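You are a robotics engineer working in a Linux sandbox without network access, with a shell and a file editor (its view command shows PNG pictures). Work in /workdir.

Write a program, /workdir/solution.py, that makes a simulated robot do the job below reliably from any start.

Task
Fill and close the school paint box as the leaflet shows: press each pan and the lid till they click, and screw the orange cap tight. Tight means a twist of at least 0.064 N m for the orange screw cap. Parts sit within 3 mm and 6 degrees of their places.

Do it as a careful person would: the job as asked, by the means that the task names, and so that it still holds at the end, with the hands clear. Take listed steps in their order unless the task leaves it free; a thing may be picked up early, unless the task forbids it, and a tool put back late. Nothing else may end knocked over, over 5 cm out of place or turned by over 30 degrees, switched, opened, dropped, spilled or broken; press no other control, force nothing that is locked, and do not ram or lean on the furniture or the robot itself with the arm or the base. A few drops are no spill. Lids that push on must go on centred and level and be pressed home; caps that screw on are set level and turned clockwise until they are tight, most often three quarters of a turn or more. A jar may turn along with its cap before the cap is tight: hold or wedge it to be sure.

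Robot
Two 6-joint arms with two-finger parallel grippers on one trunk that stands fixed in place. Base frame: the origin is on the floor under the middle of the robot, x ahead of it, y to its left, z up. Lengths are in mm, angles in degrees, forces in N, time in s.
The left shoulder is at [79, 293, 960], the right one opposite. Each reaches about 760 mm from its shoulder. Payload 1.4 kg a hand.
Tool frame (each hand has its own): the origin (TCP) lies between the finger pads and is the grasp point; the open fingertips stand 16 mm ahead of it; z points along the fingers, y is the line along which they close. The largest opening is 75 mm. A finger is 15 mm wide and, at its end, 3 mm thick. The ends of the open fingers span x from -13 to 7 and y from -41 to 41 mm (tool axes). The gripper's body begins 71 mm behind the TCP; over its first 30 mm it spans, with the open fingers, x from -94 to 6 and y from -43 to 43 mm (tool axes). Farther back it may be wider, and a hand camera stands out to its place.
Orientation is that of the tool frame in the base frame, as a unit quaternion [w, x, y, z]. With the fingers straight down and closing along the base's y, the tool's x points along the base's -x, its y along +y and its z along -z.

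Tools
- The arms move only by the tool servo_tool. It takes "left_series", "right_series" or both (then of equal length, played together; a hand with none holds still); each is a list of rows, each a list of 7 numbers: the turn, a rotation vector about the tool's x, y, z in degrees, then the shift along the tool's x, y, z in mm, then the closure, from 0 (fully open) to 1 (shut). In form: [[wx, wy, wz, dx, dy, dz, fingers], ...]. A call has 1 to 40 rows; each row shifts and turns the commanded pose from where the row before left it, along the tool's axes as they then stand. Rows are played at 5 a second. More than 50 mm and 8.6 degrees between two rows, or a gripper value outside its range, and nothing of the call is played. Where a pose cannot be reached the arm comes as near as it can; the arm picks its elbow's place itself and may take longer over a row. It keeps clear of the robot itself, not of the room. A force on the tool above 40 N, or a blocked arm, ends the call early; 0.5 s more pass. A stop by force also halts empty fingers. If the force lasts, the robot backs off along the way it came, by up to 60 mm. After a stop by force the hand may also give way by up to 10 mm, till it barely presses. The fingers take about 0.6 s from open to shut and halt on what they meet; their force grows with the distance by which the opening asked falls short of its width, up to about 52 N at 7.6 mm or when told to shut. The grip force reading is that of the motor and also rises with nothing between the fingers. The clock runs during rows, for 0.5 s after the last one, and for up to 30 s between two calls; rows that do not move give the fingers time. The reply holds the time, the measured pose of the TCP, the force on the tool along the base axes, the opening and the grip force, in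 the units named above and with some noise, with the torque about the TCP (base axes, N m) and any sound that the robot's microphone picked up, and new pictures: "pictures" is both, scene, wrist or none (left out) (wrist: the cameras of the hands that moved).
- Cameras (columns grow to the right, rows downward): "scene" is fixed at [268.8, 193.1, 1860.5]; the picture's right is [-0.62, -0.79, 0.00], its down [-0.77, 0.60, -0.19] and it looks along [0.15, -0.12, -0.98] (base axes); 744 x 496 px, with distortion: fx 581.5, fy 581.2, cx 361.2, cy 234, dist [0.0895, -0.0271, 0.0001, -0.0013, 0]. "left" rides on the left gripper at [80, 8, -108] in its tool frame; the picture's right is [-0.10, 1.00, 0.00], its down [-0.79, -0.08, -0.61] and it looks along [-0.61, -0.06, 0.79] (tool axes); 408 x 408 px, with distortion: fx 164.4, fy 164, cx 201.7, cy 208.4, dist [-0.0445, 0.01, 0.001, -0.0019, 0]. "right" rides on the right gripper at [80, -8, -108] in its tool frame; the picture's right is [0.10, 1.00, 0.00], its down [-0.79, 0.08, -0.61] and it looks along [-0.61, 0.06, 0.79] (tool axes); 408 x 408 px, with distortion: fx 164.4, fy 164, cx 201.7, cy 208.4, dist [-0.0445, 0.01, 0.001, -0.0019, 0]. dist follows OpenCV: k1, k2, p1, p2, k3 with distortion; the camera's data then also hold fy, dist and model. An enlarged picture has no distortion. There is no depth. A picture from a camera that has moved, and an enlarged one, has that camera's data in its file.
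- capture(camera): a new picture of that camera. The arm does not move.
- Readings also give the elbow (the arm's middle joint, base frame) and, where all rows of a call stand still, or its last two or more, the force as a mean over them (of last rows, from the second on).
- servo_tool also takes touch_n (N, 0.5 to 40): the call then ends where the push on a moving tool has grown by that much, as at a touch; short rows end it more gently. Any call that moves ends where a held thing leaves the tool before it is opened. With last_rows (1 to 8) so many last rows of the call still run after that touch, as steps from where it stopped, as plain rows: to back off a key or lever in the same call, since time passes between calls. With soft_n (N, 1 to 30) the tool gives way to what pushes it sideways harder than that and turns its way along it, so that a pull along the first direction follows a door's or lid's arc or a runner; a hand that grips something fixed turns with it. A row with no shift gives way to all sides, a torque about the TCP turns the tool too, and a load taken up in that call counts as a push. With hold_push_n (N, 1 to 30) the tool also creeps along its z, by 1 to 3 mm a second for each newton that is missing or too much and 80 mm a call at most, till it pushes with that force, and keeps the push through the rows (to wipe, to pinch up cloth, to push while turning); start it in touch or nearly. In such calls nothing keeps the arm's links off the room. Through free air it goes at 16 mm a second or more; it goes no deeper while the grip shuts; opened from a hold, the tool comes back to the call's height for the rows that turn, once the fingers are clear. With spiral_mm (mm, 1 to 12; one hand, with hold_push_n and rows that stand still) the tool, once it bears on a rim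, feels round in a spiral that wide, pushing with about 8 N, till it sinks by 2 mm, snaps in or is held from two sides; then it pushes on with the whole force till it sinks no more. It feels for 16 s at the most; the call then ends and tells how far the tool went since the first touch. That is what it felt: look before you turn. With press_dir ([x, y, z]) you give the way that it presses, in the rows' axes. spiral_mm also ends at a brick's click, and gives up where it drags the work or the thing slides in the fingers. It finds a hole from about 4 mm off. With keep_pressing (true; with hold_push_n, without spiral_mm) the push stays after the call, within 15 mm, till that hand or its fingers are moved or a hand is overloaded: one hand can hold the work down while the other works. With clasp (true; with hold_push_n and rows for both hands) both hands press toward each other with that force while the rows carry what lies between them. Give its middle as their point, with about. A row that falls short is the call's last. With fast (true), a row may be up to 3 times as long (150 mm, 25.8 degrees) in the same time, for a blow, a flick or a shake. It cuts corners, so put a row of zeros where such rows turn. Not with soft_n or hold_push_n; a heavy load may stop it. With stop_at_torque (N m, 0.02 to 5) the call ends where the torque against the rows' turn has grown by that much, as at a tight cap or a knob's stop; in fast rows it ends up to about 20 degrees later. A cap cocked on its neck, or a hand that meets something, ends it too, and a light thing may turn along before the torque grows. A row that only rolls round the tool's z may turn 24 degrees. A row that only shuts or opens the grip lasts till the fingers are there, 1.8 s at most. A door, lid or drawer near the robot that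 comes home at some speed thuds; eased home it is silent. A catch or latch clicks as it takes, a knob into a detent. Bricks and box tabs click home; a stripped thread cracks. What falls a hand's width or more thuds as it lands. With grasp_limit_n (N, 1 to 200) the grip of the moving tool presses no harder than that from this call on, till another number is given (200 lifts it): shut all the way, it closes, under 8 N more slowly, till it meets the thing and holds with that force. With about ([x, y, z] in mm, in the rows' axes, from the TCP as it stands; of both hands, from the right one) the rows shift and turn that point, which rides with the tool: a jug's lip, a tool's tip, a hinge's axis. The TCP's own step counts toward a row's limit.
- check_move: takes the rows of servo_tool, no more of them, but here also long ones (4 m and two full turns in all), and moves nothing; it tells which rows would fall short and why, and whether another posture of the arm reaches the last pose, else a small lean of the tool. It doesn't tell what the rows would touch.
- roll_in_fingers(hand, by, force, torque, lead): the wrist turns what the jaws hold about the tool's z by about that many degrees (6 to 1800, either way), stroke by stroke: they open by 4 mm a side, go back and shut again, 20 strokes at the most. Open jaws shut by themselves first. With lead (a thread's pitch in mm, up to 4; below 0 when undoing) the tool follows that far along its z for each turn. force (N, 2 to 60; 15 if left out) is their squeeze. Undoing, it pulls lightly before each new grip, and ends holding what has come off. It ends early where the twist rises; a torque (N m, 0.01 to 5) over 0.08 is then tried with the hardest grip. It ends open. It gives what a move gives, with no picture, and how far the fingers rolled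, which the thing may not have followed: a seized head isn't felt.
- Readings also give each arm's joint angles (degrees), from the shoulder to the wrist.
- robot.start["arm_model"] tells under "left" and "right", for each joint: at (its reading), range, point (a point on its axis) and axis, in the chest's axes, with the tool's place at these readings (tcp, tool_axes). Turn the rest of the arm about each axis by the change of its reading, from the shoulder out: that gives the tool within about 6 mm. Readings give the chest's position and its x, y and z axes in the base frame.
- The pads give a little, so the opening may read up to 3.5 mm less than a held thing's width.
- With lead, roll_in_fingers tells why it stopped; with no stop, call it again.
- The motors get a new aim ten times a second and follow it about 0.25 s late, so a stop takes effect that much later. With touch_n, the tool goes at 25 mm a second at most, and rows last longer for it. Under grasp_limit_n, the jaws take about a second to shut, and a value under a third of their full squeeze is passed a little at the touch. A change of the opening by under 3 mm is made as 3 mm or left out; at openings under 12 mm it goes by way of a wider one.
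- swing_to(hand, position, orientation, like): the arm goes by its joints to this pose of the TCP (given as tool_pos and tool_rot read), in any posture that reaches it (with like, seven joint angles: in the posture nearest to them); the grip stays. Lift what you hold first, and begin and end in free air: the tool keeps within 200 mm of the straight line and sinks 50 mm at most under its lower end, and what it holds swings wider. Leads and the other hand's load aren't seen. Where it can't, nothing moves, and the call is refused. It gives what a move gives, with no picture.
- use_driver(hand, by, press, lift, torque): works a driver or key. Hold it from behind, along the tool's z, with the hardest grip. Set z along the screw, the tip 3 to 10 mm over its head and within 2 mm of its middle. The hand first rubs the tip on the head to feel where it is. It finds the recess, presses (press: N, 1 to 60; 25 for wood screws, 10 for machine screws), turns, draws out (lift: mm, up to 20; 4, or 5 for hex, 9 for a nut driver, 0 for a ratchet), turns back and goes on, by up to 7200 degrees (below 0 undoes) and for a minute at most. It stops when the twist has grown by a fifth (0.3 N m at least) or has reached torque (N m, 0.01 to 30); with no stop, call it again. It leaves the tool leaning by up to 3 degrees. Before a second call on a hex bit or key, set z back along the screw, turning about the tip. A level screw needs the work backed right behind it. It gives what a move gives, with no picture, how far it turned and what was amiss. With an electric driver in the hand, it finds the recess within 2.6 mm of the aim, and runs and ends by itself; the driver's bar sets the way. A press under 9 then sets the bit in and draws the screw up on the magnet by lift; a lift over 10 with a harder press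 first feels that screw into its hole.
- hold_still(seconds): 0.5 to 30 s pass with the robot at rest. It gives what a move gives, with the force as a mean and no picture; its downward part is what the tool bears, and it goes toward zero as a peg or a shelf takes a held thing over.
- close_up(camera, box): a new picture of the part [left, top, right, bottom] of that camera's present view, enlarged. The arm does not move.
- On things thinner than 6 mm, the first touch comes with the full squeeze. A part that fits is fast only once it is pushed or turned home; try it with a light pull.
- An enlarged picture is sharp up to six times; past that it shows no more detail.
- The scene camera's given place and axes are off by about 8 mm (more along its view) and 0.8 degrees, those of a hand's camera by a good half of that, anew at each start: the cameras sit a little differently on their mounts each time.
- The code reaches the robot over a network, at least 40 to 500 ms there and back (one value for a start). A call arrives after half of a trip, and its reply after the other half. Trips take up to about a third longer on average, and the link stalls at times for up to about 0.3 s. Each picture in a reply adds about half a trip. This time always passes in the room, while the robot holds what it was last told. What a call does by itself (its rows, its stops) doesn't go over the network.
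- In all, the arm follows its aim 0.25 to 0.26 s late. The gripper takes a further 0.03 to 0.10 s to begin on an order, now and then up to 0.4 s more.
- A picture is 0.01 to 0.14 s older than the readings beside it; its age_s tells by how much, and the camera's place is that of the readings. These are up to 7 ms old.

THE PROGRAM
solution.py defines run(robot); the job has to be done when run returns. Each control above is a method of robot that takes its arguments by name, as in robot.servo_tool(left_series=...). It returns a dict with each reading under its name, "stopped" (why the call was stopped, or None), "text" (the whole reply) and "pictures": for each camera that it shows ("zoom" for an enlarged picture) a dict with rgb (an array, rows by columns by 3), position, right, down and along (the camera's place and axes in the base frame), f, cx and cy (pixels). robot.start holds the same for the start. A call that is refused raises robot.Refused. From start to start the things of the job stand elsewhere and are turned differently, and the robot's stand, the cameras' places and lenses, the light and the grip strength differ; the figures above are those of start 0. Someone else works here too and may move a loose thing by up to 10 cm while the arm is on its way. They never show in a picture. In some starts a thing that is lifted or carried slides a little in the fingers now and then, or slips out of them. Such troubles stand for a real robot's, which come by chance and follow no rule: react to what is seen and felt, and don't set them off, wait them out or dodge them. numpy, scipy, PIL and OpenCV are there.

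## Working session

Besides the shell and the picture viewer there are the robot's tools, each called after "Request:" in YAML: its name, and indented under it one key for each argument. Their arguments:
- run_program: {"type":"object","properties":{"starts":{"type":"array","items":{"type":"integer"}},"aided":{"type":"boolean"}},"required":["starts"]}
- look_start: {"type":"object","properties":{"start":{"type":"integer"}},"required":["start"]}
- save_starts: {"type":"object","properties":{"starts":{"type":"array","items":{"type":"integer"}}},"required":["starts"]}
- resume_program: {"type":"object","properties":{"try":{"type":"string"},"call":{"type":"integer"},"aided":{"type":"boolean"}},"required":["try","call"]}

Start 0 reads:
time: 0.0
left_tool_pos: [348.9, 186.3, 966.0]
left_tool_rot: [0.0, -0.001, 1.0, 0.003]
left_wrist_force: [-0.8, 0.3, 0.9]
left_moment: [0.01, -0.02, 0.02]
left_gripper_width: 75.0
left_gripper_force: 0.0
left_joint angles: [19.0, 17.6, 0.0, 87.3, 75.1, 90.3, 19.1]
left_elbow: [154.0, 267.0, 1212.1]
right_tool_pos: [275.0, -447.6, 963.2]
right_tool_rot: [-0.002, -0.001, 1.0, -0.004]
right_wrist_force: [-0.3, 0.2, -0.5]
right_moment: [-0.04, 0.0, -0.02]
right_gripper_width: 75.0
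right_gripper_force: 0.0
right_joint angles: [-29.4, 5.7, 0.0, 102.5, 71.7, 90.5, -29.5]
right_elbow: [100.0, -323.0, 1223.0]
chest position: [0.0, -0.1, 960.0]
chest axes: [[1.0, 0.0004, 0.0], [-0.0004, 1.0, 0.0], [0.0, 0.0, 1.0]]
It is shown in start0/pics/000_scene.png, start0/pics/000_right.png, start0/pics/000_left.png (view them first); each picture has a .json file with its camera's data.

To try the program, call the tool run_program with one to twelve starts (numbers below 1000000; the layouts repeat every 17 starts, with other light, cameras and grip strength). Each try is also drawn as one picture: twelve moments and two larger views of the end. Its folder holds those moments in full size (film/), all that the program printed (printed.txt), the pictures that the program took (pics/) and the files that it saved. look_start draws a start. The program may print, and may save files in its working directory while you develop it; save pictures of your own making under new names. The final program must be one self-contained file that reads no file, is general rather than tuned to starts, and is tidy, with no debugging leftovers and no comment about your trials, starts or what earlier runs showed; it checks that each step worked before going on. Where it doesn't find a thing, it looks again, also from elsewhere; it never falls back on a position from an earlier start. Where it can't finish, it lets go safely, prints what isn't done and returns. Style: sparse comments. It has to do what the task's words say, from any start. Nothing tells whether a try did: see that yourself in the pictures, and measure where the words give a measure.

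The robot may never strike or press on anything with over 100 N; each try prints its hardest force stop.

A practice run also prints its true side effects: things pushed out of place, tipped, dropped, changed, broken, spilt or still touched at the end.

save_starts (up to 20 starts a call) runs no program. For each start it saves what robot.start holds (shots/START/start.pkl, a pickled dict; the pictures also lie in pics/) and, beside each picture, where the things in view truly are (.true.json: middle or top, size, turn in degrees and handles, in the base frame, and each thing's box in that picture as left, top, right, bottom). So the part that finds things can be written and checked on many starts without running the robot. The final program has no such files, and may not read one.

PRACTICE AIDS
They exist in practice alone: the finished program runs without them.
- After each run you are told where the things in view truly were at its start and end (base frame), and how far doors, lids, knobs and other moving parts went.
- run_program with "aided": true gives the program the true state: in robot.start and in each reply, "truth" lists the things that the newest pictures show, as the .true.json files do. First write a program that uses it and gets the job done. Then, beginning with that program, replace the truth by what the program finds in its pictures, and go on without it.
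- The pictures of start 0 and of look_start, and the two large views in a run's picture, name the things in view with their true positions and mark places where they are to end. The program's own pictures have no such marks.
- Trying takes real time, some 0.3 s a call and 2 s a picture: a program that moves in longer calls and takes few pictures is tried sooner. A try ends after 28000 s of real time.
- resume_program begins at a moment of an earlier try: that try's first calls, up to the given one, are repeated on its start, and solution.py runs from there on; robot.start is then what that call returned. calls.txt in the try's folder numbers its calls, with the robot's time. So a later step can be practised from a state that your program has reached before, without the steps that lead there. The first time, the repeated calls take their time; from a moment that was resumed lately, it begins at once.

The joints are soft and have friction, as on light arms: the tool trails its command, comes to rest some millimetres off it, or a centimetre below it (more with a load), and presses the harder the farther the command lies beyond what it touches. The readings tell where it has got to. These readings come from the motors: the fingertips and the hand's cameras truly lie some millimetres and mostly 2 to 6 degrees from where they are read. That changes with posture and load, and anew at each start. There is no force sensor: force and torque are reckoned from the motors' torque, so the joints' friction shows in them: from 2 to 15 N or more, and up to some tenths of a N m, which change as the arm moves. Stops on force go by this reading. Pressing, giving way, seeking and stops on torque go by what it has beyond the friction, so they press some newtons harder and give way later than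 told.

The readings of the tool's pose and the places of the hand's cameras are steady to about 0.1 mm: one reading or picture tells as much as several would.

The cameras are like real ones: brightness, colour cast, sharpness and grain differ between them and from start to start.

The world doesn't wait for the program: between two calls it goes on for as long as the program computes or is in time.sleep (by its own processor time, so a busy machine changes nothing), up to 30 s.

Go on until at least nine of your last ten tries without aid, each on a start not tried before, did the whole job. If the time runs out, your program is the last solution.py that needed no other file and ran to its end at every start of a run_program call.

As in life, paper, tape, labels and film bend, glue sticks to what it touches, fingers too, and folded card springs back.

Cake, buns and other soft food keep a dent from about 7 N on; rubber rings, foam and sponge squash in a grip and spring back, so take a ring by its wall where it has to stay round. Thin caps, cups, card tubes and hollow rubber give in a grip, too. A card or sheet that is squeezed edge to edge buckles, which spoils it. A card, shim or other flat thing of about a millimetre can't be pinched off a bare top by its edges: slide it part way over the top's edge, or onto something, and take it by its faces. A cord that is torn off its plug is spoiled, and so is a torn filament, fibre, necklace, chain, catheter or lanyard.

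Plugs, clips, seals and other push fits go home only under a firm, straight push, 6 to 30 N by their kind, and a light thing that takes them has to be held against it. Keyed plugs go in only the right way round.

```bash
cd /workdir; ls -laR . | head -50; cat start0/pics/*.json; nproc; free -g; python3 -c "import sys,numpy,scipy,cv2,PIL;print(sys.version,numpy.__version__,scipy.__version__,cv2.__version__,PIL.__version__)"
```

```text
.:
total 16
drwxr-xr-x  4 agent agent 4096 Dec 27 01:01 .
drwxr-xr-x 22 root  root  4096 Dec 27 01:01 ..
drwxr-xr-x  2 agent agent 4096 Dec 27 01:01 pics
drwxr-xr-x  3 agent agent 4096 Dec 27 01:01 start0

./pics:
total 8
drwxr-xr-x 2 agent agent 4096 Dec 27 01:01 .
drwxr-xr-x 4 agent agent 4096 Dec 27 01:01 ..

./start0:
total 12
drwxr-xr-x 3 agent agent 4096 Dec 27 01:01 .
drwxr-xr-x 4 agent agent 4096 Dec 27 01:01 ..
drwxr-xr-x 2 agent agent 4096 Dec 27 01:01 pics

./start0/pics:
total 1040
drwxr-xr-x 2 agent agent   4096 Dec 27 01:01 .
drwxr-xr-x 3 agent agent   4096 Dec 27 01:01 ..
-rw-r--r-- 1 agent agent    273 Jan  1  1970 000_left.json
-rw-r--r-- 1 agent agent 233104 Jan  1  1970 000_left.png
-rw-r--r-- 1 agent agent    273 Jan  1  1970 000_right.json
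-rw-r--r-- 1 agent agent 227699 Jan  1  1970 000_right.png
-rw-r--r-- 1 agent agent    274 Jan  1  1970 000_scene.json
-rw-r--r-- 1 agent agent 580280 Jan  1  1970 000_scene.png
{"position": [269.0, 193.0, 1073.4], "right": [0.0958, 0.9954, 0.0039], "down": [0.7866, -0.0781, 0.6126], "along": [0.6101, -0.0556, -0.7904], "f": 164.4, "cx": 201.7, "cy": 208.4, "fy": 164.0, "dist": [-0.0445, 0.01, 0.001, -0.0019, 0], "model": "radial", "age_s": 0.103}{"position": [195.5, -454.3, 1072.4], "right": [-0.098, 0.9952, -0.0093], "down": [0.7885, 0.0833, 0.6094], "along": [0.6073, 0.0523, -0.7928], "f": 164.4, "cx": 201.7, "cy": 208.4, "fy": 164.0, "dist": [-0.0445, 0.01, 0.001, -0.0019, 0], "model": "radial", "age_s": 0.116}{"position": [268.8, 193.1, 1860.5], "right": [-0.6152, -0.7884, 0.0], "down": [-0.7736, 0.6036, -0.1927], "along": [0.152, -0.1186, -0.9812], "f": 581.5, "cx": 361.2, "cy": 234.0, "fy": 581.2, "dist": [0.0895, -0.0271, 0.0001, -0.0013, 0], "model": "radial", "age_s": 0.13}2
               total        used        free      shared  buff/cache   available
Mem:               3           0           3           0           0           3
Swap:              0           0           0
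3.13.15 (main, Aug  5 2026, 12:25:43) [GCC 15.3.0] 2.3.5 1.16.1 4.12.0 12.3.0
```

View /workdir/start0/pics/000_scene.png

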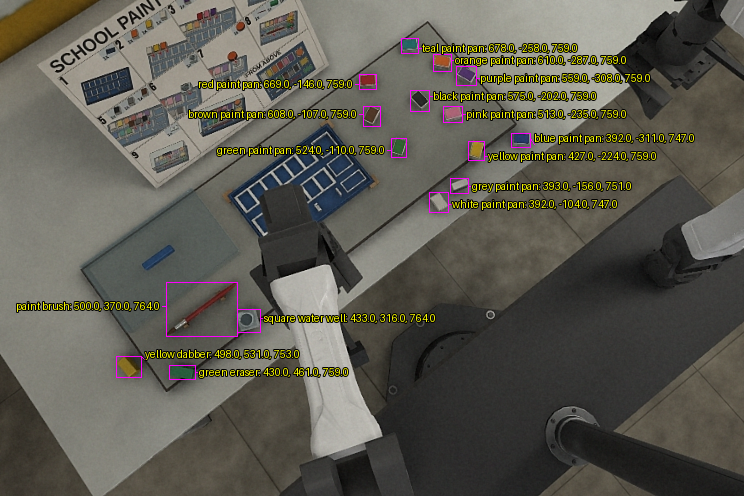

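View /workdir/start0/pics/000_right.png

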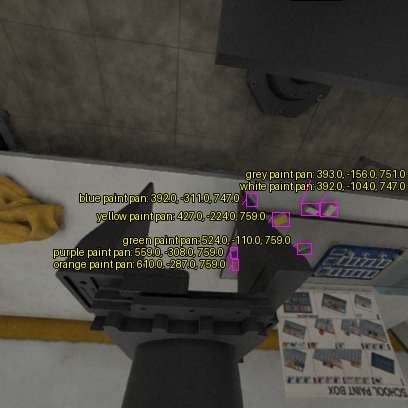

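View /workdir/start0/pics/000_left.png

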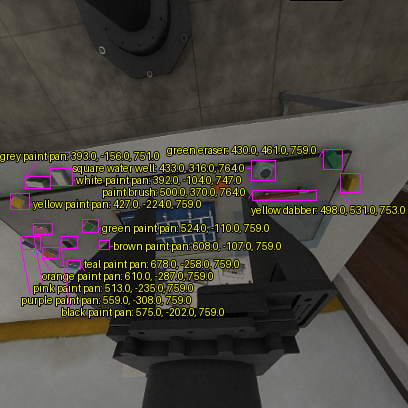

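Request:
save_starts:
  starts: [0,1,2,3,4,5,6,7,8,9,10,11,12,13,14,15,16]

```text
shots/0: start.pkl, pics/000_scene.true.json, pics/000_right.true.json, pics/000_left.true.json
shots/1: start.pkl, pics/000_scene.true.json, pics/000_right.true.json, pics/000_left.true.json
shots/2: start.pkl, pics/000_scene.true.json, pics/000_right.true.json, pics/000_left.true.json
shots/3: start.pkl, pics/000_scene.true.json, pics/000_right.true.json, pics/000_left.true.json
shots/4: start.pkl, pics/000_scene.true.json, pics/000_right.true.json, pics/000_left.true.json
shots/5: start.pkl, pics/000_scene.true.json, pics/000_right.true.json, pics/000_left.true.json
shots/6: start.pkl, pics/000_scene.true.json, pics/000_right.true.json, pics/000_left.true.json
shots/7: start.pkl, pics/000_scene.true.json, pics/000_right.true.json, pics/000_left.true.json
shots/8: start.pkl, pics/000_scene.true.json, pics/000_right.true.json, pics/000_left.true.json
shots/9: start.pkl, pics/000_scene.true.json, pics/000_right.true.json, pics/000_left.true.json
shots/10: start.pkl, pics/000_scene.true.json, pics/000_right.true.json, pics/000_left.true.json
shots/11: start.pkl, pics/000_scene.true.json, pics/000_right.true.json, pics/000_left.true.json
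shots/12: start.pkl, pics/000_scene.true.json, pics/000_right.true.json, pics/000_left.true.json
shots/13: start.pkl, pics/000_scene.true.json, pics/000_right.true.json, pics/000_left.true.json
shots/14: start.pkl, pics/000_scene.true.json, pics/000_right.true.json, pics/000_left.true.json
shots/15: start.pkl, pics/000_scene.true.json, pics/000_right.true.json, pics/000_left.true.json
shots/16: start.pkl, pics/000_scene.true.json, pics/000_right.true.json, pics/000_left.true.json
```

```bash
cd /workdir; cat > solution.py <<'E'
import numpy as np, pickle
from PIL import Image
def run(robot):
    s = robot.start
    print({k:(v if k!='pictures' else None) for k,v in s.items()})
    print([a for a in dir(robot) if not a.startswith('_')])
    for k,p in s['pictures'].items(): print(k,{a:b for a,b in p.items() if a!='rgb'})
    r = robot.close_up(camera='scene', box=[30,0,340,200])
    print({k:(v if k!='pictures' else None) for k,v in r.items()})
    for k,p in r['pictures'].items(): print(k,p['rgb'].shape,{a:b for a,b in p.items() if a!='rgb'})
    for box in ([30,20,190,130],[130,0,290,110],[90,90,250,200],[200,30,340,130],[220,115,385,240],[80,200,270,390],[340,20,540,220]):
        r = robot.close_up(camera='scene', box=box)
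        print(r['text'])
E
```

```text
(no output)
```

Request:
run_program:
  starts: [0]
  aided: true

```text
start 0: the program ran to its end; ended at 4 s after 8 calls; force stops 0; side effects: none; picture: runs/002_start0/film.png
truly, at the start (base frame, mm): paint brush middle [500.0, 370.0, 764.0], turned -90.0 degrees; yellow dabber middle [498.0, 531.0, 753.0], turned 6.0 degrees; green eraser middle [430.0, 461.0, 759.0], turned 41.0 degrees; square water well middle [433.0, 316.0, 764.0], turned 68.0 degrees; white paint pan middle [392.0, -104.0, 747.0], turned 85.0 degrees; yellow paint pan middle [427.0, -224.0, 759.0], turned -144.0 degrees; orange paint pan middle [610.0, -287.0, 759.0], turned 130.0 degrees; red paint pan middle [669.0, -146.0, 759.0], turned -32.0 degrees; pink paint pan middle [513.0, -235.0, 759.0], turned -23.0 degrees; purple paint pan middle [559.0, -308.0, 759.0], turned 111.0 degrees; blue paint pan middle [392.0, -311.0, 747.0], turned -42.0 degrees; teal paint pan middle [678.0, -258.0, 759.0], turned 148.0 degrees; green paint pan middle [524.0, -110.0, 759.0], turned 35.0 degrees; brown paint pan middle [608.0, -107.0, 759.0], turned 25.0 degrees; grey paint pan middle [393.0, -156.0, 751.0], turned 162.0 degrees; black paint pan middle [575.0, -202.0, 759.0], turned 94.0 degrees
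truly, at the end (base frame, mm): paint brush middle [500.0, 370.0, 764.0], turned -90.0 degrees; yellow dabber middle [498.0, 531.0, 753.0], turned 6.0 degrees; green eraser middle [430.0, 461.0, 759.0], turned 41.0 degrees; square water well middle [433.0, 316.0, 764.0], turned 68.0 degrees; white paint pan middle [392.0, -104.0, 747.0], turned 85.0 degrees; yellow paint pan middle [427.0, -224.0, 759.0], turned -144.0 degrees; orange paint pan middle [610.0, -287.0, 759.0], turned 130.0 degrees; red paint pan middle [669.0, -146.0, 759.0], turned -32.0 degrees; pink paint pan middle [513.0, -235.0, 759.0], turned -23.0 degrees; purple paint pan middle [559.0, -308.0, 759.0], turned 111.0 degrees; blue paint pan middle [392.0, -311.0, 747.0], turned -42.0 degrees; teal paint pan middle [678.0, -258.0, 759.0], turned 148.0 degrees; green paint pan middle [524.0, -110.0, 759.0], turned 35.0 degrees; brown paint pan middle [608.0, -107.0, 759.0], turned 25.0 degrees; grey paint pan middle [393.0, -156.0, 751.0], turned 162.0 degrees; black paint pan middle [575.0, -202.0, 759.0], turned 94.0 degrees
.0, 767.0]}, {'name': 'square water well', 'centre': [433.0, 316.0, 764.0], 'size': [34.0, 34.0, 25.0], 'yaw': 68.0, 'tilt': 0, 'foot_top_z': [752.0, 777.0]}, {'name': 'white paint pan', 'centre': [392.0, -104.0, 747.0], 'size': [22.0, 32.0, 15.0], 'yaw': 85.0, 'tilt': 0, 'foot_top_z': [740.0, 755.0]}, {'name': 'yellow paint pan', 'centre': [427.0, -224.0, 759.0], 'size': [22.0, 32.0, 15.0], 'yaw': -144.0, 'tilt': 0, 'foot_top_z': [752.0, 767.0]}, {'name': 'orange paint pan', 'centre': [610.0, -287.0, 759.0], 'size': [22.0, 32.0, 15.0], 'yaw': 130.0, 'tilt': 0, 'foot_top_z': [752.0, 767.0]}, {'name': 'red paint pan', 'centre': [669.0, -146.0, 759.0], 'size': [22.0, 32.0, 15.0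], 'yaw': -32.0, 'tilt': 0, 'foot_top_z': [752.0, 767.0]}, {'name': 'pink paint pan', 'centre': [513.0, -235.0, 759.0], 'size': [22.0, 32.0, 15.0], 'yaw': -23.0, 'tilt': 0, 'foot_top_z': [752.0, 767.0]}, {'name': 'purple paint pan', 'centre': [559.0, -308.0, 759.0], 'size': [22.0, 32.0, 15.0], 'yaw': 111.0, 'tilt': 0, 'foot_top_z': [752.0, 767.0]}, {'name': 'blue paint pan', 'centre': [392.0, -311.0, 747.0], 'size': [22.0, 32.0, 15.0], 'yaw': -42.0, 'tilt': 0, 'foot_top_z': [740.0, 755.0]}, {'name': 'teal paint pan', 'centre': [678.0, -258.0, 759.0], 'size': [22.0, 32.0, 15.0], 'yaw': 148.0, 'tilt': 0, 'foot_top_z': [752.0, 767.0]}, {'name': 'green paint pan', 'centre': [524.0, -110.0, 759.0], 'size': [22.0, 32.0, 15.0], 'yaw': 35.0, 'tilt': 0, 'foot_top_z': [752.0, 767.0]}, {'name': 'brown paint pan', 'centre': [608.0, -107.0, 759.0], 'size': [22.0, 32.0, 15.0], 'yaw': 25.0, 'tilt': 0, 'foot_top_z': [752.0, 767.0]}, {'name': 'grey paint pan', 'centre': [393.0, -156.0, 751.0], 'size': [22.0, 32.0, 15.0], 'yaw': 162.0, 'tilt': 90, 'foot_top_z': [740.0, 762.0]}, {'name': 'black paint pan', 'centre': [575.0, -202.0, 759.0], 'size': [22.0, 32.0, 15.0], 'yaw': 94.0, 'tilt': 0, 'foot_top_z': [752.0, 767.0]}], 'pictures': None}
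zoom (500, 744, 3) {'position': array([ 268.8,  193.1, 1860.5]), 'right': array([-0.6152, -0.7884,  0.    ]), 'down': array([-0.7736,  0.6036, -0.1927]), 'along': array([ 0.152 , -0.1186, -0.9812]), 'f': 1434.6, 'cx': 795.2, 'cy': 575.9, 'age_s': 0.11}
4.59 times; it has an f, cx and cy of its own
4.60 times; it has an f, cx and cy of its own
4.57 times; it has an f, cx and cy of its own
5.06 times; it has an f, cx and cy of its own
4.01 times; it has an f, cx and cy of its own
2.65 times; it has an f, cx and cy of its own
2.53 times; it has an f, cx and cy of its own
```

```bash
cd /workdir; ls -R runs/002_start0; head -c 9000 runs/002_start0/printed.txt; cat runs/002_start0/calls.txt; cat shots/0/pics/000_scene.true.json
```

```text
runs/002_start0:
calls.txt
film
film.png
pics
printed.txt
solution.py

runs/002_start0/film:
00_0s.png
01_0s.png
02_0s.png
03_0s.png
04_0s.png
05_0s.png
06_4s.png
07_4s.png
08_4s.png
09_4s.png
10_4s.png
11_4s.png

runs/002_start0/pics:
000_left.json
000_left.png
000_right.json
000_right.png
000_scene.json
000_scene.png
001_zoom.json
001_zoom.png
002_zoom.json
002_zoom.png
003_zoom.json
003_zoom.png
004_zoom.json
004_zoom.png
005_zoom.json
005_zoom.png
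006_zoom.json
006_zoom.png
007_zoom.json
007_zoom.png
008_zoom.json
008_zoom.png
{'stopped': None, 'text': 'time: 0.0\nleft_tool_pos: [348.9, 186.3, 966.0]\nleft_tool_rot: [0.0, -0.001, 1.0, 0.003]\nleft_wrist_force: [-0.8, 0.3, 0.9]\nleft_moment: [0.01, -0.02, 0.02]\nleft_gripper_width: 75.0\nleft_gripper_force: 0.0\nleft_joint angles: [19.0, 17.6, 0.0, 87.3, 75.1, 90.3, 19.1]\nleft_elbow: [154.0, 267.0, 1212.1]\nright_tool_pos: [275.0, -447.6, 963.2]\nright_tool_rot: [-0.002, -0.001, 1.0, -0.004]\nright_wrist_force: [-0.3, 0.2, -0.5]\nright_moment: [-0.04, 0.0, -0.02]\nright_gripper_width: 75.0\nright_gripper_force: 0.0\nright_joint angles: [-29.4, 5.7, 0.0, 102.5, 71.7, 90.5, -29.5]\nright_elbow: [100.0, -323.0, 1223.0]\nchest position: [0.0, -0.1, 960.0]\nchest axes: [[1.0, 0.0004, 0.0], [-0.0004, 1.0, 0.0], [0.0, 0.0, 1.0]]', 'time': 0.0, 'left_tool_pos': [348.9, 186.3, 966.0], 'left_tool_rot': [0.0, -0.001, 1.0, 0.003], 'left_wrist_force': [-0.8, 0.3, 0.9], 'left_moment': [0.01, -0.02, 0.02], 'left_gripper_width': 75.0, 'left_gripper_force': 0.0, 'left_joint angles': [19.0, 17.6, 0.0, 87.3, 75.1, 90.3, 19.1], 'left_elbow': [154.0, 267.0, 1212.1], 'right_tool_pos': [275.0, -447.6, 963.2], 'right_tool_rot': [-0.002, -0.001, 1.0, -0.004], 'right_wrist_force': [-0.3, 0.2, -0.5], 'right_moment': [-0.04, 0.0, -0.02], 'right_gripper_width': 75.0, 'right_gripper_force': 0.0, 'right_joint angles': [-29.4, 5.7, 0.0, 102.5, 71.7, 90.5, -29.5], 'right_elbow': [100.0, -323.0, 1223.0], 'chest position': [0.0, -0.1, 960.0], 'chest axes': [[1.0, 0.0004, 0.0], [-0.0004, 1.0, 0.0], [0.0, 0.0, 1.0]], 'truth': [{'name': 'paint brush', 'centre': [500.0, 370.0, 764.0], 'size': [152.0, 9.0, 9.0], 'yaw': -90.0, 'tilt': 10, 'foot_top_z': [759.0, 770.0]}, {'name': 'yellow dabber', 'centre':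 [498.0, 531.0, 753.0], 'size': [36.0, 26.0, 18.0], 'yaw': 6.0, 'tilt': 90, 'foot_top_z': [740.0, 766.0]}, {'name': 'green eraser', 'centre': [430.0, 461.0, 759.0], 'size': [40.0, 18.0, 15.0], 'yaw': 41.0, 'tilt': 0, 'foot_top_z': [752.0, 767.0]}, {'name': 'square water well', 'centre': [433.0, 316.0, 764.0], 'size': [34.0, 34.0, 25.0], 'yaw': 68.0, 'tilt': 0, 'foot_top_z': [752.0, 777.0]}, {'name': 'white paint pan', 'centre': [392.0, -104.0, 747.0], 'size': [22.0, 32.0, 15.0], 'yaw': 85.0, 'tilt': 0, 'foot_top_z': [740.0, 755.0]}, {'name': 'yellow paint pan', 'centre': [427.0, -224.0, 759.0], 'size': [22.0, 32.0, 15.0], 'yaw': -144.0, 'tilt': 0, 'foot_top_z': [752.0, 767.0]}, {'name': 'orange paint pan', 'centre': [610.0, -287.0, 759.0], 'size': [22.0, 32.0, 15.0], 'yaw': 130.0, 'tilt': 0, 'foot_top_z': [752.0, 767.0]}, {'name': 'red paint pan', 'centre': [669.0, -146.0, 759.0], 'size': [22.0, 32.0, 15.0], 'yaw': -32.0, 'tilt': 0, 'foot_top_z': [752.0, 767.0]}, {'name': 'pink paint pan', 'centre': [513.0, -235.0, 759.0], 'size': [22.0, 32.0, 15.0], 'yaw': -23.0, 'tilt': 0, 'foot_top_z': [752.0, 767.0]}, {'name': 'purple paint pan', 'centre': [559.0, -308.0, 759.0], 'size': [22.0, 32.0, 15.0], 'yaw': 111.0, 'tilt': 0, 'foot_top_z': [752.0, 767.0]}, {'name': 'blue paint pan', 'centre': [392.0, -311.0, 747.0], 'size': [22.0, 32.0, 15.0], 'yaw': -42.0, 'tilt': 0, 'foot_top_z': [740.0, 755.0]}, {'name': 'teal paint pan', 'centre': [678.0, -258.0, 759.0], 'size': [22.0, 32.0, 15.0], 'yaw': 148.0, 'tilt': 0, 'foot_top_z': [752.0, 767.0]}, {'name': 'green paint pan', 'centre': [524.0, -110.0, 759.0], 'size': [22.0, 32.0, 15.0], 'yaw': 35.0, 'tilt': 0, 'foot_top_z': [752.0, 767.0]}, {'name': 'brown paint pan', 'centre': [608.0, -107.0, 759.0], 'size': [22.0, 32.0, 15.0], 'yaw':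 25.0, 'tilt': 0, 'foot_top_z': [752.0, 767.0]}, {'name': 'grey paint pan', 'centre': [393.0, -156.0, 751.0], 'size': [22.0, 32.0, 15.0], 'yaw': 162.0, 'tilt': 90, 'foot_top_z': [740.0, 762.0]}, {'name': 'black paint pan', 'centre': [575.0, -202.0, 759.0], 'size': [22.0, 32.0, 15.0], 'yaw': 94.0, 'tilt': 0, 'foot_top_z': [752.0, 767.0]}], 'pictures': None, 'arm_model': {'left': {'at': [19.02, 17.63, 0.0, 87.35, 75.07, 90.26, 19.11], 'range': [[-148.0, 173.0], [-88.0, 118.0], [0.0, 0.0], [2.0, 175.0], [-88.0, 88.0], [2.0, 178.0], [-118.0, 118.0]], 'point': [[60.0, 300.0, -40.9], [78.9, 293.5, 0.0], [78.9, 293.5, 0.0], [154.5, 267.4, 251.6], [392.9, 185.2, 246.3], [430.2, 172.4, 172.2], [392.9, 185.4, 137.0]], 'axis': [[0.0, 0.0, -1.0], [0.3259, 0.9454, 0.0], [0.0, 0.0, 0.0], [0.3259, 0.9454, 0.0], [0.3259, 0.9454, 0.0], [0.9454, -0.3259, -0.0008], [-0.0007, -0.0045, 1.0]], 'slides': [False, False, False, False, False, False, False], 'tcp': [349.0, 185.9, 5.9], 'tool_axes': [[-1.0, -0.0016, -0.0007], [-0.0016, 1.0, 0.0045], [0.0007, 0.0045, -1.0]]}, 'right': {'at': [-29.41, 5.66, 0.0, 102.48, 71.74, 90.53, -29.45], 'range': [[-148.0, 173.0], [-88.0, 118.0], [0.0, 0.0], [2.0, 175.0], [-88.0, 88.0], [2.0, 178.0], [-118.0, 118.0]], 'point': [[60.0, -300.0, -40.9], [77.4, -309.8, 0.0], [77.4, -309.8, 0.0], [100.1, -322.6, 262.7], [319.2, -446.1, 243.5], [353.7, -465.6, 169.5], [319.2, -446.5, 134.2]], 'axis': [[0.0, 0.0, 1.0], [0.4911, 0.8711, 0.0], [0.0, 0.0, 0.0], [0.4911, 0.8711, 0.0], [0.4911, 0.8711, 0.0], [-0.8711, 0.4911, -0.0021], [-0.0027, -0.0091, -1.0]], 'slides': [False, False, False, False, False, False, False], 'tcp': [274.9, -447.7, 3.3], 'tool_axes': [[-1.0, -0.0007, 0.0028], [-0.0007, 1.0, -0.0091], [-0.0027, -0.0091, -1.0]]}}}
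['Refused', 'start']
scene {'position': array([ 268.8,  193.1, 1860.5]), 'right': array([-0.6152, -0.7884,  0.    ]), 'down': array([-0.7736,  0.6036, -0.1927]), 'along': array([ 0.152 , -0.1186, -0.9812]), 'f': 581.5, 'cx': 361.2, 'cy': 234.0, 'fy': 581.2, 'dist': array([ 0.0895, -0.0271,  0.0001, -0.0013,  0.    ]), 'model': 'radial', 'age_s': 0.13}
right {'position': array([ 195.5, -454.3, 1072.4]), 'right': array([-0.098 ,  0.9952, -0.0093]), 'down': array([0.7885, 0.0833, 0.6094]), 'along': array([ 0.6073,  0.0523, -0.7928]), 'f': 164.4, 'cx': 201.7, 'cy': 208.4, 'fy': 164.0, 'dist': array([-0.0445,  0.01  ,  0.001 , -0.0019,  0.    ]), 'model': 'radial', 'age_s': 0.116}
left {'position': array([ 269. ,  193. , 1073.4]), 'right': array([0.0958, 0.9954, 0.0039]), 'down': array([ 0.7866, -0.0781,  0.6126]), 'along': array([ 0.6101, -0.0556, -0.7904]), 'f': 164.4, 'cx': 201.7, 'cy': 208.4, 'fy': 164.0, 'dist': array([-0.0445,  0.01  ,  0.001 , -0.0019,  0.    ]), 'model': 'radial', 'age_s': 0.103}
{'stopped': None, 'text': '2.47 times; it has an f, cx and cy of its own', '2.47 times; it has an f, cx and cy of its own': '', 'truth': [{'name': 'paint brush', 'centre': [500.0, 370.0, 764.0], 'size': [152.0, 9.0, 9.0], 'yaw': -90.0, 'tilt': 10, 'foot_top_z': [759.0, 770.0]}, {'name': 'yellow dabber', 'centre': [498.0, 531.0, 753.0], 'size': [36.0, 26.0, 18.0], 'yaw': 6.0, 'tilt': 90, 'foot_top_z': [740.0, 766.0]}, {'name': 'green eraser', 'centre': [430.0, 461.0, 759.0], 'size': [40.0, 18.0, 15.0], 'yaw': 41.0, 'tilt': 0, 'foot_top_z': [752.0, 767.0]}, {'name': 'square water well', 'centre': [433.0, 316.0, 764.0], 'size': [34.0, 34.0, 25.0], 'yaw': 68.0, 'tilt': 0, 'foot_top_z': [752.0, 777.0]}, {'name': 'white paint pan', 'centre': [392.0, -104.0, 747.0], 'size': [22.0, 32.0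, 15.0], 'yaw': 85.0, 'tilt': 0, 'foot_top_z': [740.0, 755.0]}, {'name': 'yellow paint pan', 'centre': [427.0, -224.0, 759.0], 'size': [22.0, 32.0, 15.0], 'yaw': -144.0, 'tilt': 0, 'foot_top_z': [752.0, 767.0]}, {'name': 'orange paint pan', 'centre': [610.0, -287.0, 759.0], 'size': [22.0, 32.0, 15.0], 'yaw': 130.0, 'tilt': 0, 'foot_top_z': [752.0, 767.0]}, {'name': 'red paint pan', 'centre': [669.0, -146.0, 759.0], 'size': [22.0, 32.0, 15.0], 'yaw': -32.0, 'tilt': 0, 'foot_top_z': [752.0, 767.0]}, {'name': 'pink paint pan', 'centre': [513.0, -235.0, 759.0], 'size': [22.0, 32.0, 15.0], 'yaw': -23.0, 'tilt': 0, 'foot_top_z': [752.0, 767.0]}, {'name': 'purple paint pan', 'centre': [559.0, -308.0, 759.0], 'size': [22.0, 32.0, 15.0], 'yaw': 111.0, 'tilt': 0, 'foot_top_z': [752.0, 767.0]}, {'name': 'blue paint pan', 'centre': [392.0, -311.0, 747.0], 'size': [22.0, 32.0, 15.0], 'yaw': -42.0, 'tilt': 0, 'foot_top_z': [740.0, 755.0]}, {'name': 'teal paint pan', 'centre': [678.0, -258.0, 759.0], 'size': [22.0, 32.0, 15.0], 'yaw': 148.0, 'tilt': 0, 'foot_top_z': [752.0, 767.0]}, {'name': 'green paint pan', 'centre': [524.0, -110.0, 759.0], 'size': [22.0, 32.0, 15.0], 'yaw': 35.0, 'tilt': 0, 'foot_top_z': [752.0, 767.0]}, {'name': 'brown paint pan', 'centre': [608.0, -107.0, 759.0], 'size': [22.0, 32.0, 15.0], 'yaw': 25.0, 'tilt': 0, 'foot_top_z': [752.0, 767.0]}, {'name': 'grey paint pan', 'centre': [393.0, -156.0, 751.0], 'size': [22.0, 32.0, 15.0], 'yaw': 162.0, 'tilt': 90, 'foot_top_z': [740.0, 762.0]}, {'name': 'black paint pan', 'centre': [575.0, -202.0, 759.0], 'size': [22.0, 32.0, 15.0], 'yaw': 94.0, 'tilt': 0, 'foot_top_z': [752.0, 767.0]}], 'pictures': None}
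zoom (500, 744, 3) {'position': array([ 268.8,  193.1, 1860.5]), 'right': array([-0.6152, -0.7884,  0.    ]), 'down': array([-0.7736,  0.6036, -0.1927]), 'along': array([ 0.152 , -0.1186, -0.9812]), 'f': 1434.6, 'cx': 7951 0.2 s close_up
2 0.7 s close_up
3 1.1 s close_up
4 1.6 s close_up
5 2.1 s close_up
6 2.6 s close_up
7 3.0 s close_up
8 3.5 s close_up
{"time_s": 0.0, "things": [{"name": "paint brush", "centre": [500.0, 370.0, 764.0], "size": [152.0, 9.0, 9.0], "yaw": -90.0, "tilt": 10, "foot_top_z": [759.0, 770.0], "box": [166, 282, 237, 336]}, {"name": "yellow dabber", "centre": [498.0, 531.0, 753.0], "size": [36.0, 26.0, 18.0], "yaw": 6.0, "tilt": 90, "foot_top_z": [740.0, 766.0], "box": [116, 356, 141, 377]}, {"name": "green eraser", "centre": [430.0, 461.0, 759.0], "size": [40.0, 18.0, 15.0], "yaw": 41.0, "tilt": 0, "foot_top_z": [752.0, 767.0], "box": [169, 365, 195, 379]}, {"name": "square water well", "centre": [433.0, 316.0, 764.0], "size": [34.0, 34.0, 25.0], "yaw": 68.0, "tilt": 0, "foot_top_z": [752.0, 777.0], "box": [237, 309, 260, 332]}, {"name": "white paint pan", "centre": [392.0, -104.0, 747.0], "size": [22.0, 32.0, 15.0], "yaw": 85.0, "tilt": 0, "foot_top_z": [740.0, 755.0], "box": [429, 192, 448, 212]}, {"name": "yellow paint pan", "centre": [427.0, -224.0, 759.0], "size": [22.0, 32.0, 15.0], "yaw": -144.0, "tilt": 0, "foot_top_z": [752.0, 767.0], "box": [468, 141, 484, 160]}, {"name": "orange paint pan", "centre": [610.0, -287.0, 759.0], "size": [22.0, 32.0, 15.0], "yaw": 130.0, "tilt": 0, "foot_top_z": [752.0, 767.0], "box": [433, 54, 451, 71]}, {"name": "red paint pan", "centre": [669.0, -146.0, 759.0], "size": [22.0, 32.0, 15.0], "yaw": -32.0, "tilt": 0, "foot_top_z": [752.0, 767.0], "box": [359, 74, 376, 89]}, {"name": "pink paint pan", "centre":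 [513.0, -235.0, 759.0], "size": [22.0, 32.0, 15.0], "yaw": -23.0, "tilt": 0, "foot_top_z": [752.0, 767.0], "box": [443, 106, 462, 122]}, {"name": "purple paint pan", "centre": [559.0, -308.0, 759.0], "size": [22.0, 32.0, 15.0], "yaw": 111.0, "tilt": 0, "foot_top_z": [752.0, 767.0], "box": [456, 66, 476, 85]}, {"name": "blue paint pan", "centre": [392.0, -311.0, 747.0], "size": [22.0, 32.0, 15.0], "yaw": -42.0, "tilt": 0, "foot_top_z": [740.0, 755.0], "box": [511, 133, 530, 147]}, {"name": "teal paint pan", "centre": [678.0, -258.0, 759.0], "size": [22.0, 32.0, 15.0], "yaw": 148.0, "tilt": 0, "foot_top_z": [752.0, 767.0], "box": [401, 38, 418, 53]}, {"name": "green paint pan", "centre": [524.0, -110.0, 759.0], "size": [22.0, 32.0, 15.0], "yaw": 35.0, "tilt": 0, "foot_top_z": [752.0, 767.0], "box": [391, 138, 406, 157]}, {"name": "brown paint pan", "centre": [608.0, -107.0, 759.0], "size": [22.0, 32.0, 15.0], "yaw": 25.0, "tilt": 0, "foot_top_z": [752.0, 767.0], "box": [363, 106, 380, 126]}, {"name": "grey paint pan", "centre": [393.0, -156.0, 751.0], "size": [22.0, 32.0, 15.0], "yaw": 162.0, "tilt": 90, "foot_top_z": [740.0, 762.0], "box": [450, 178, 468, 193]}, {"name": "black paint pan", "centre": [575.0, -202.0, 759.0], "size": [22.0, 32.0, 15.0], "yaw": 94.0, "tilt": 0, "foot_top_z": [752.0, 767.0], "box": [410, 90, 429, 111]}]}
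```

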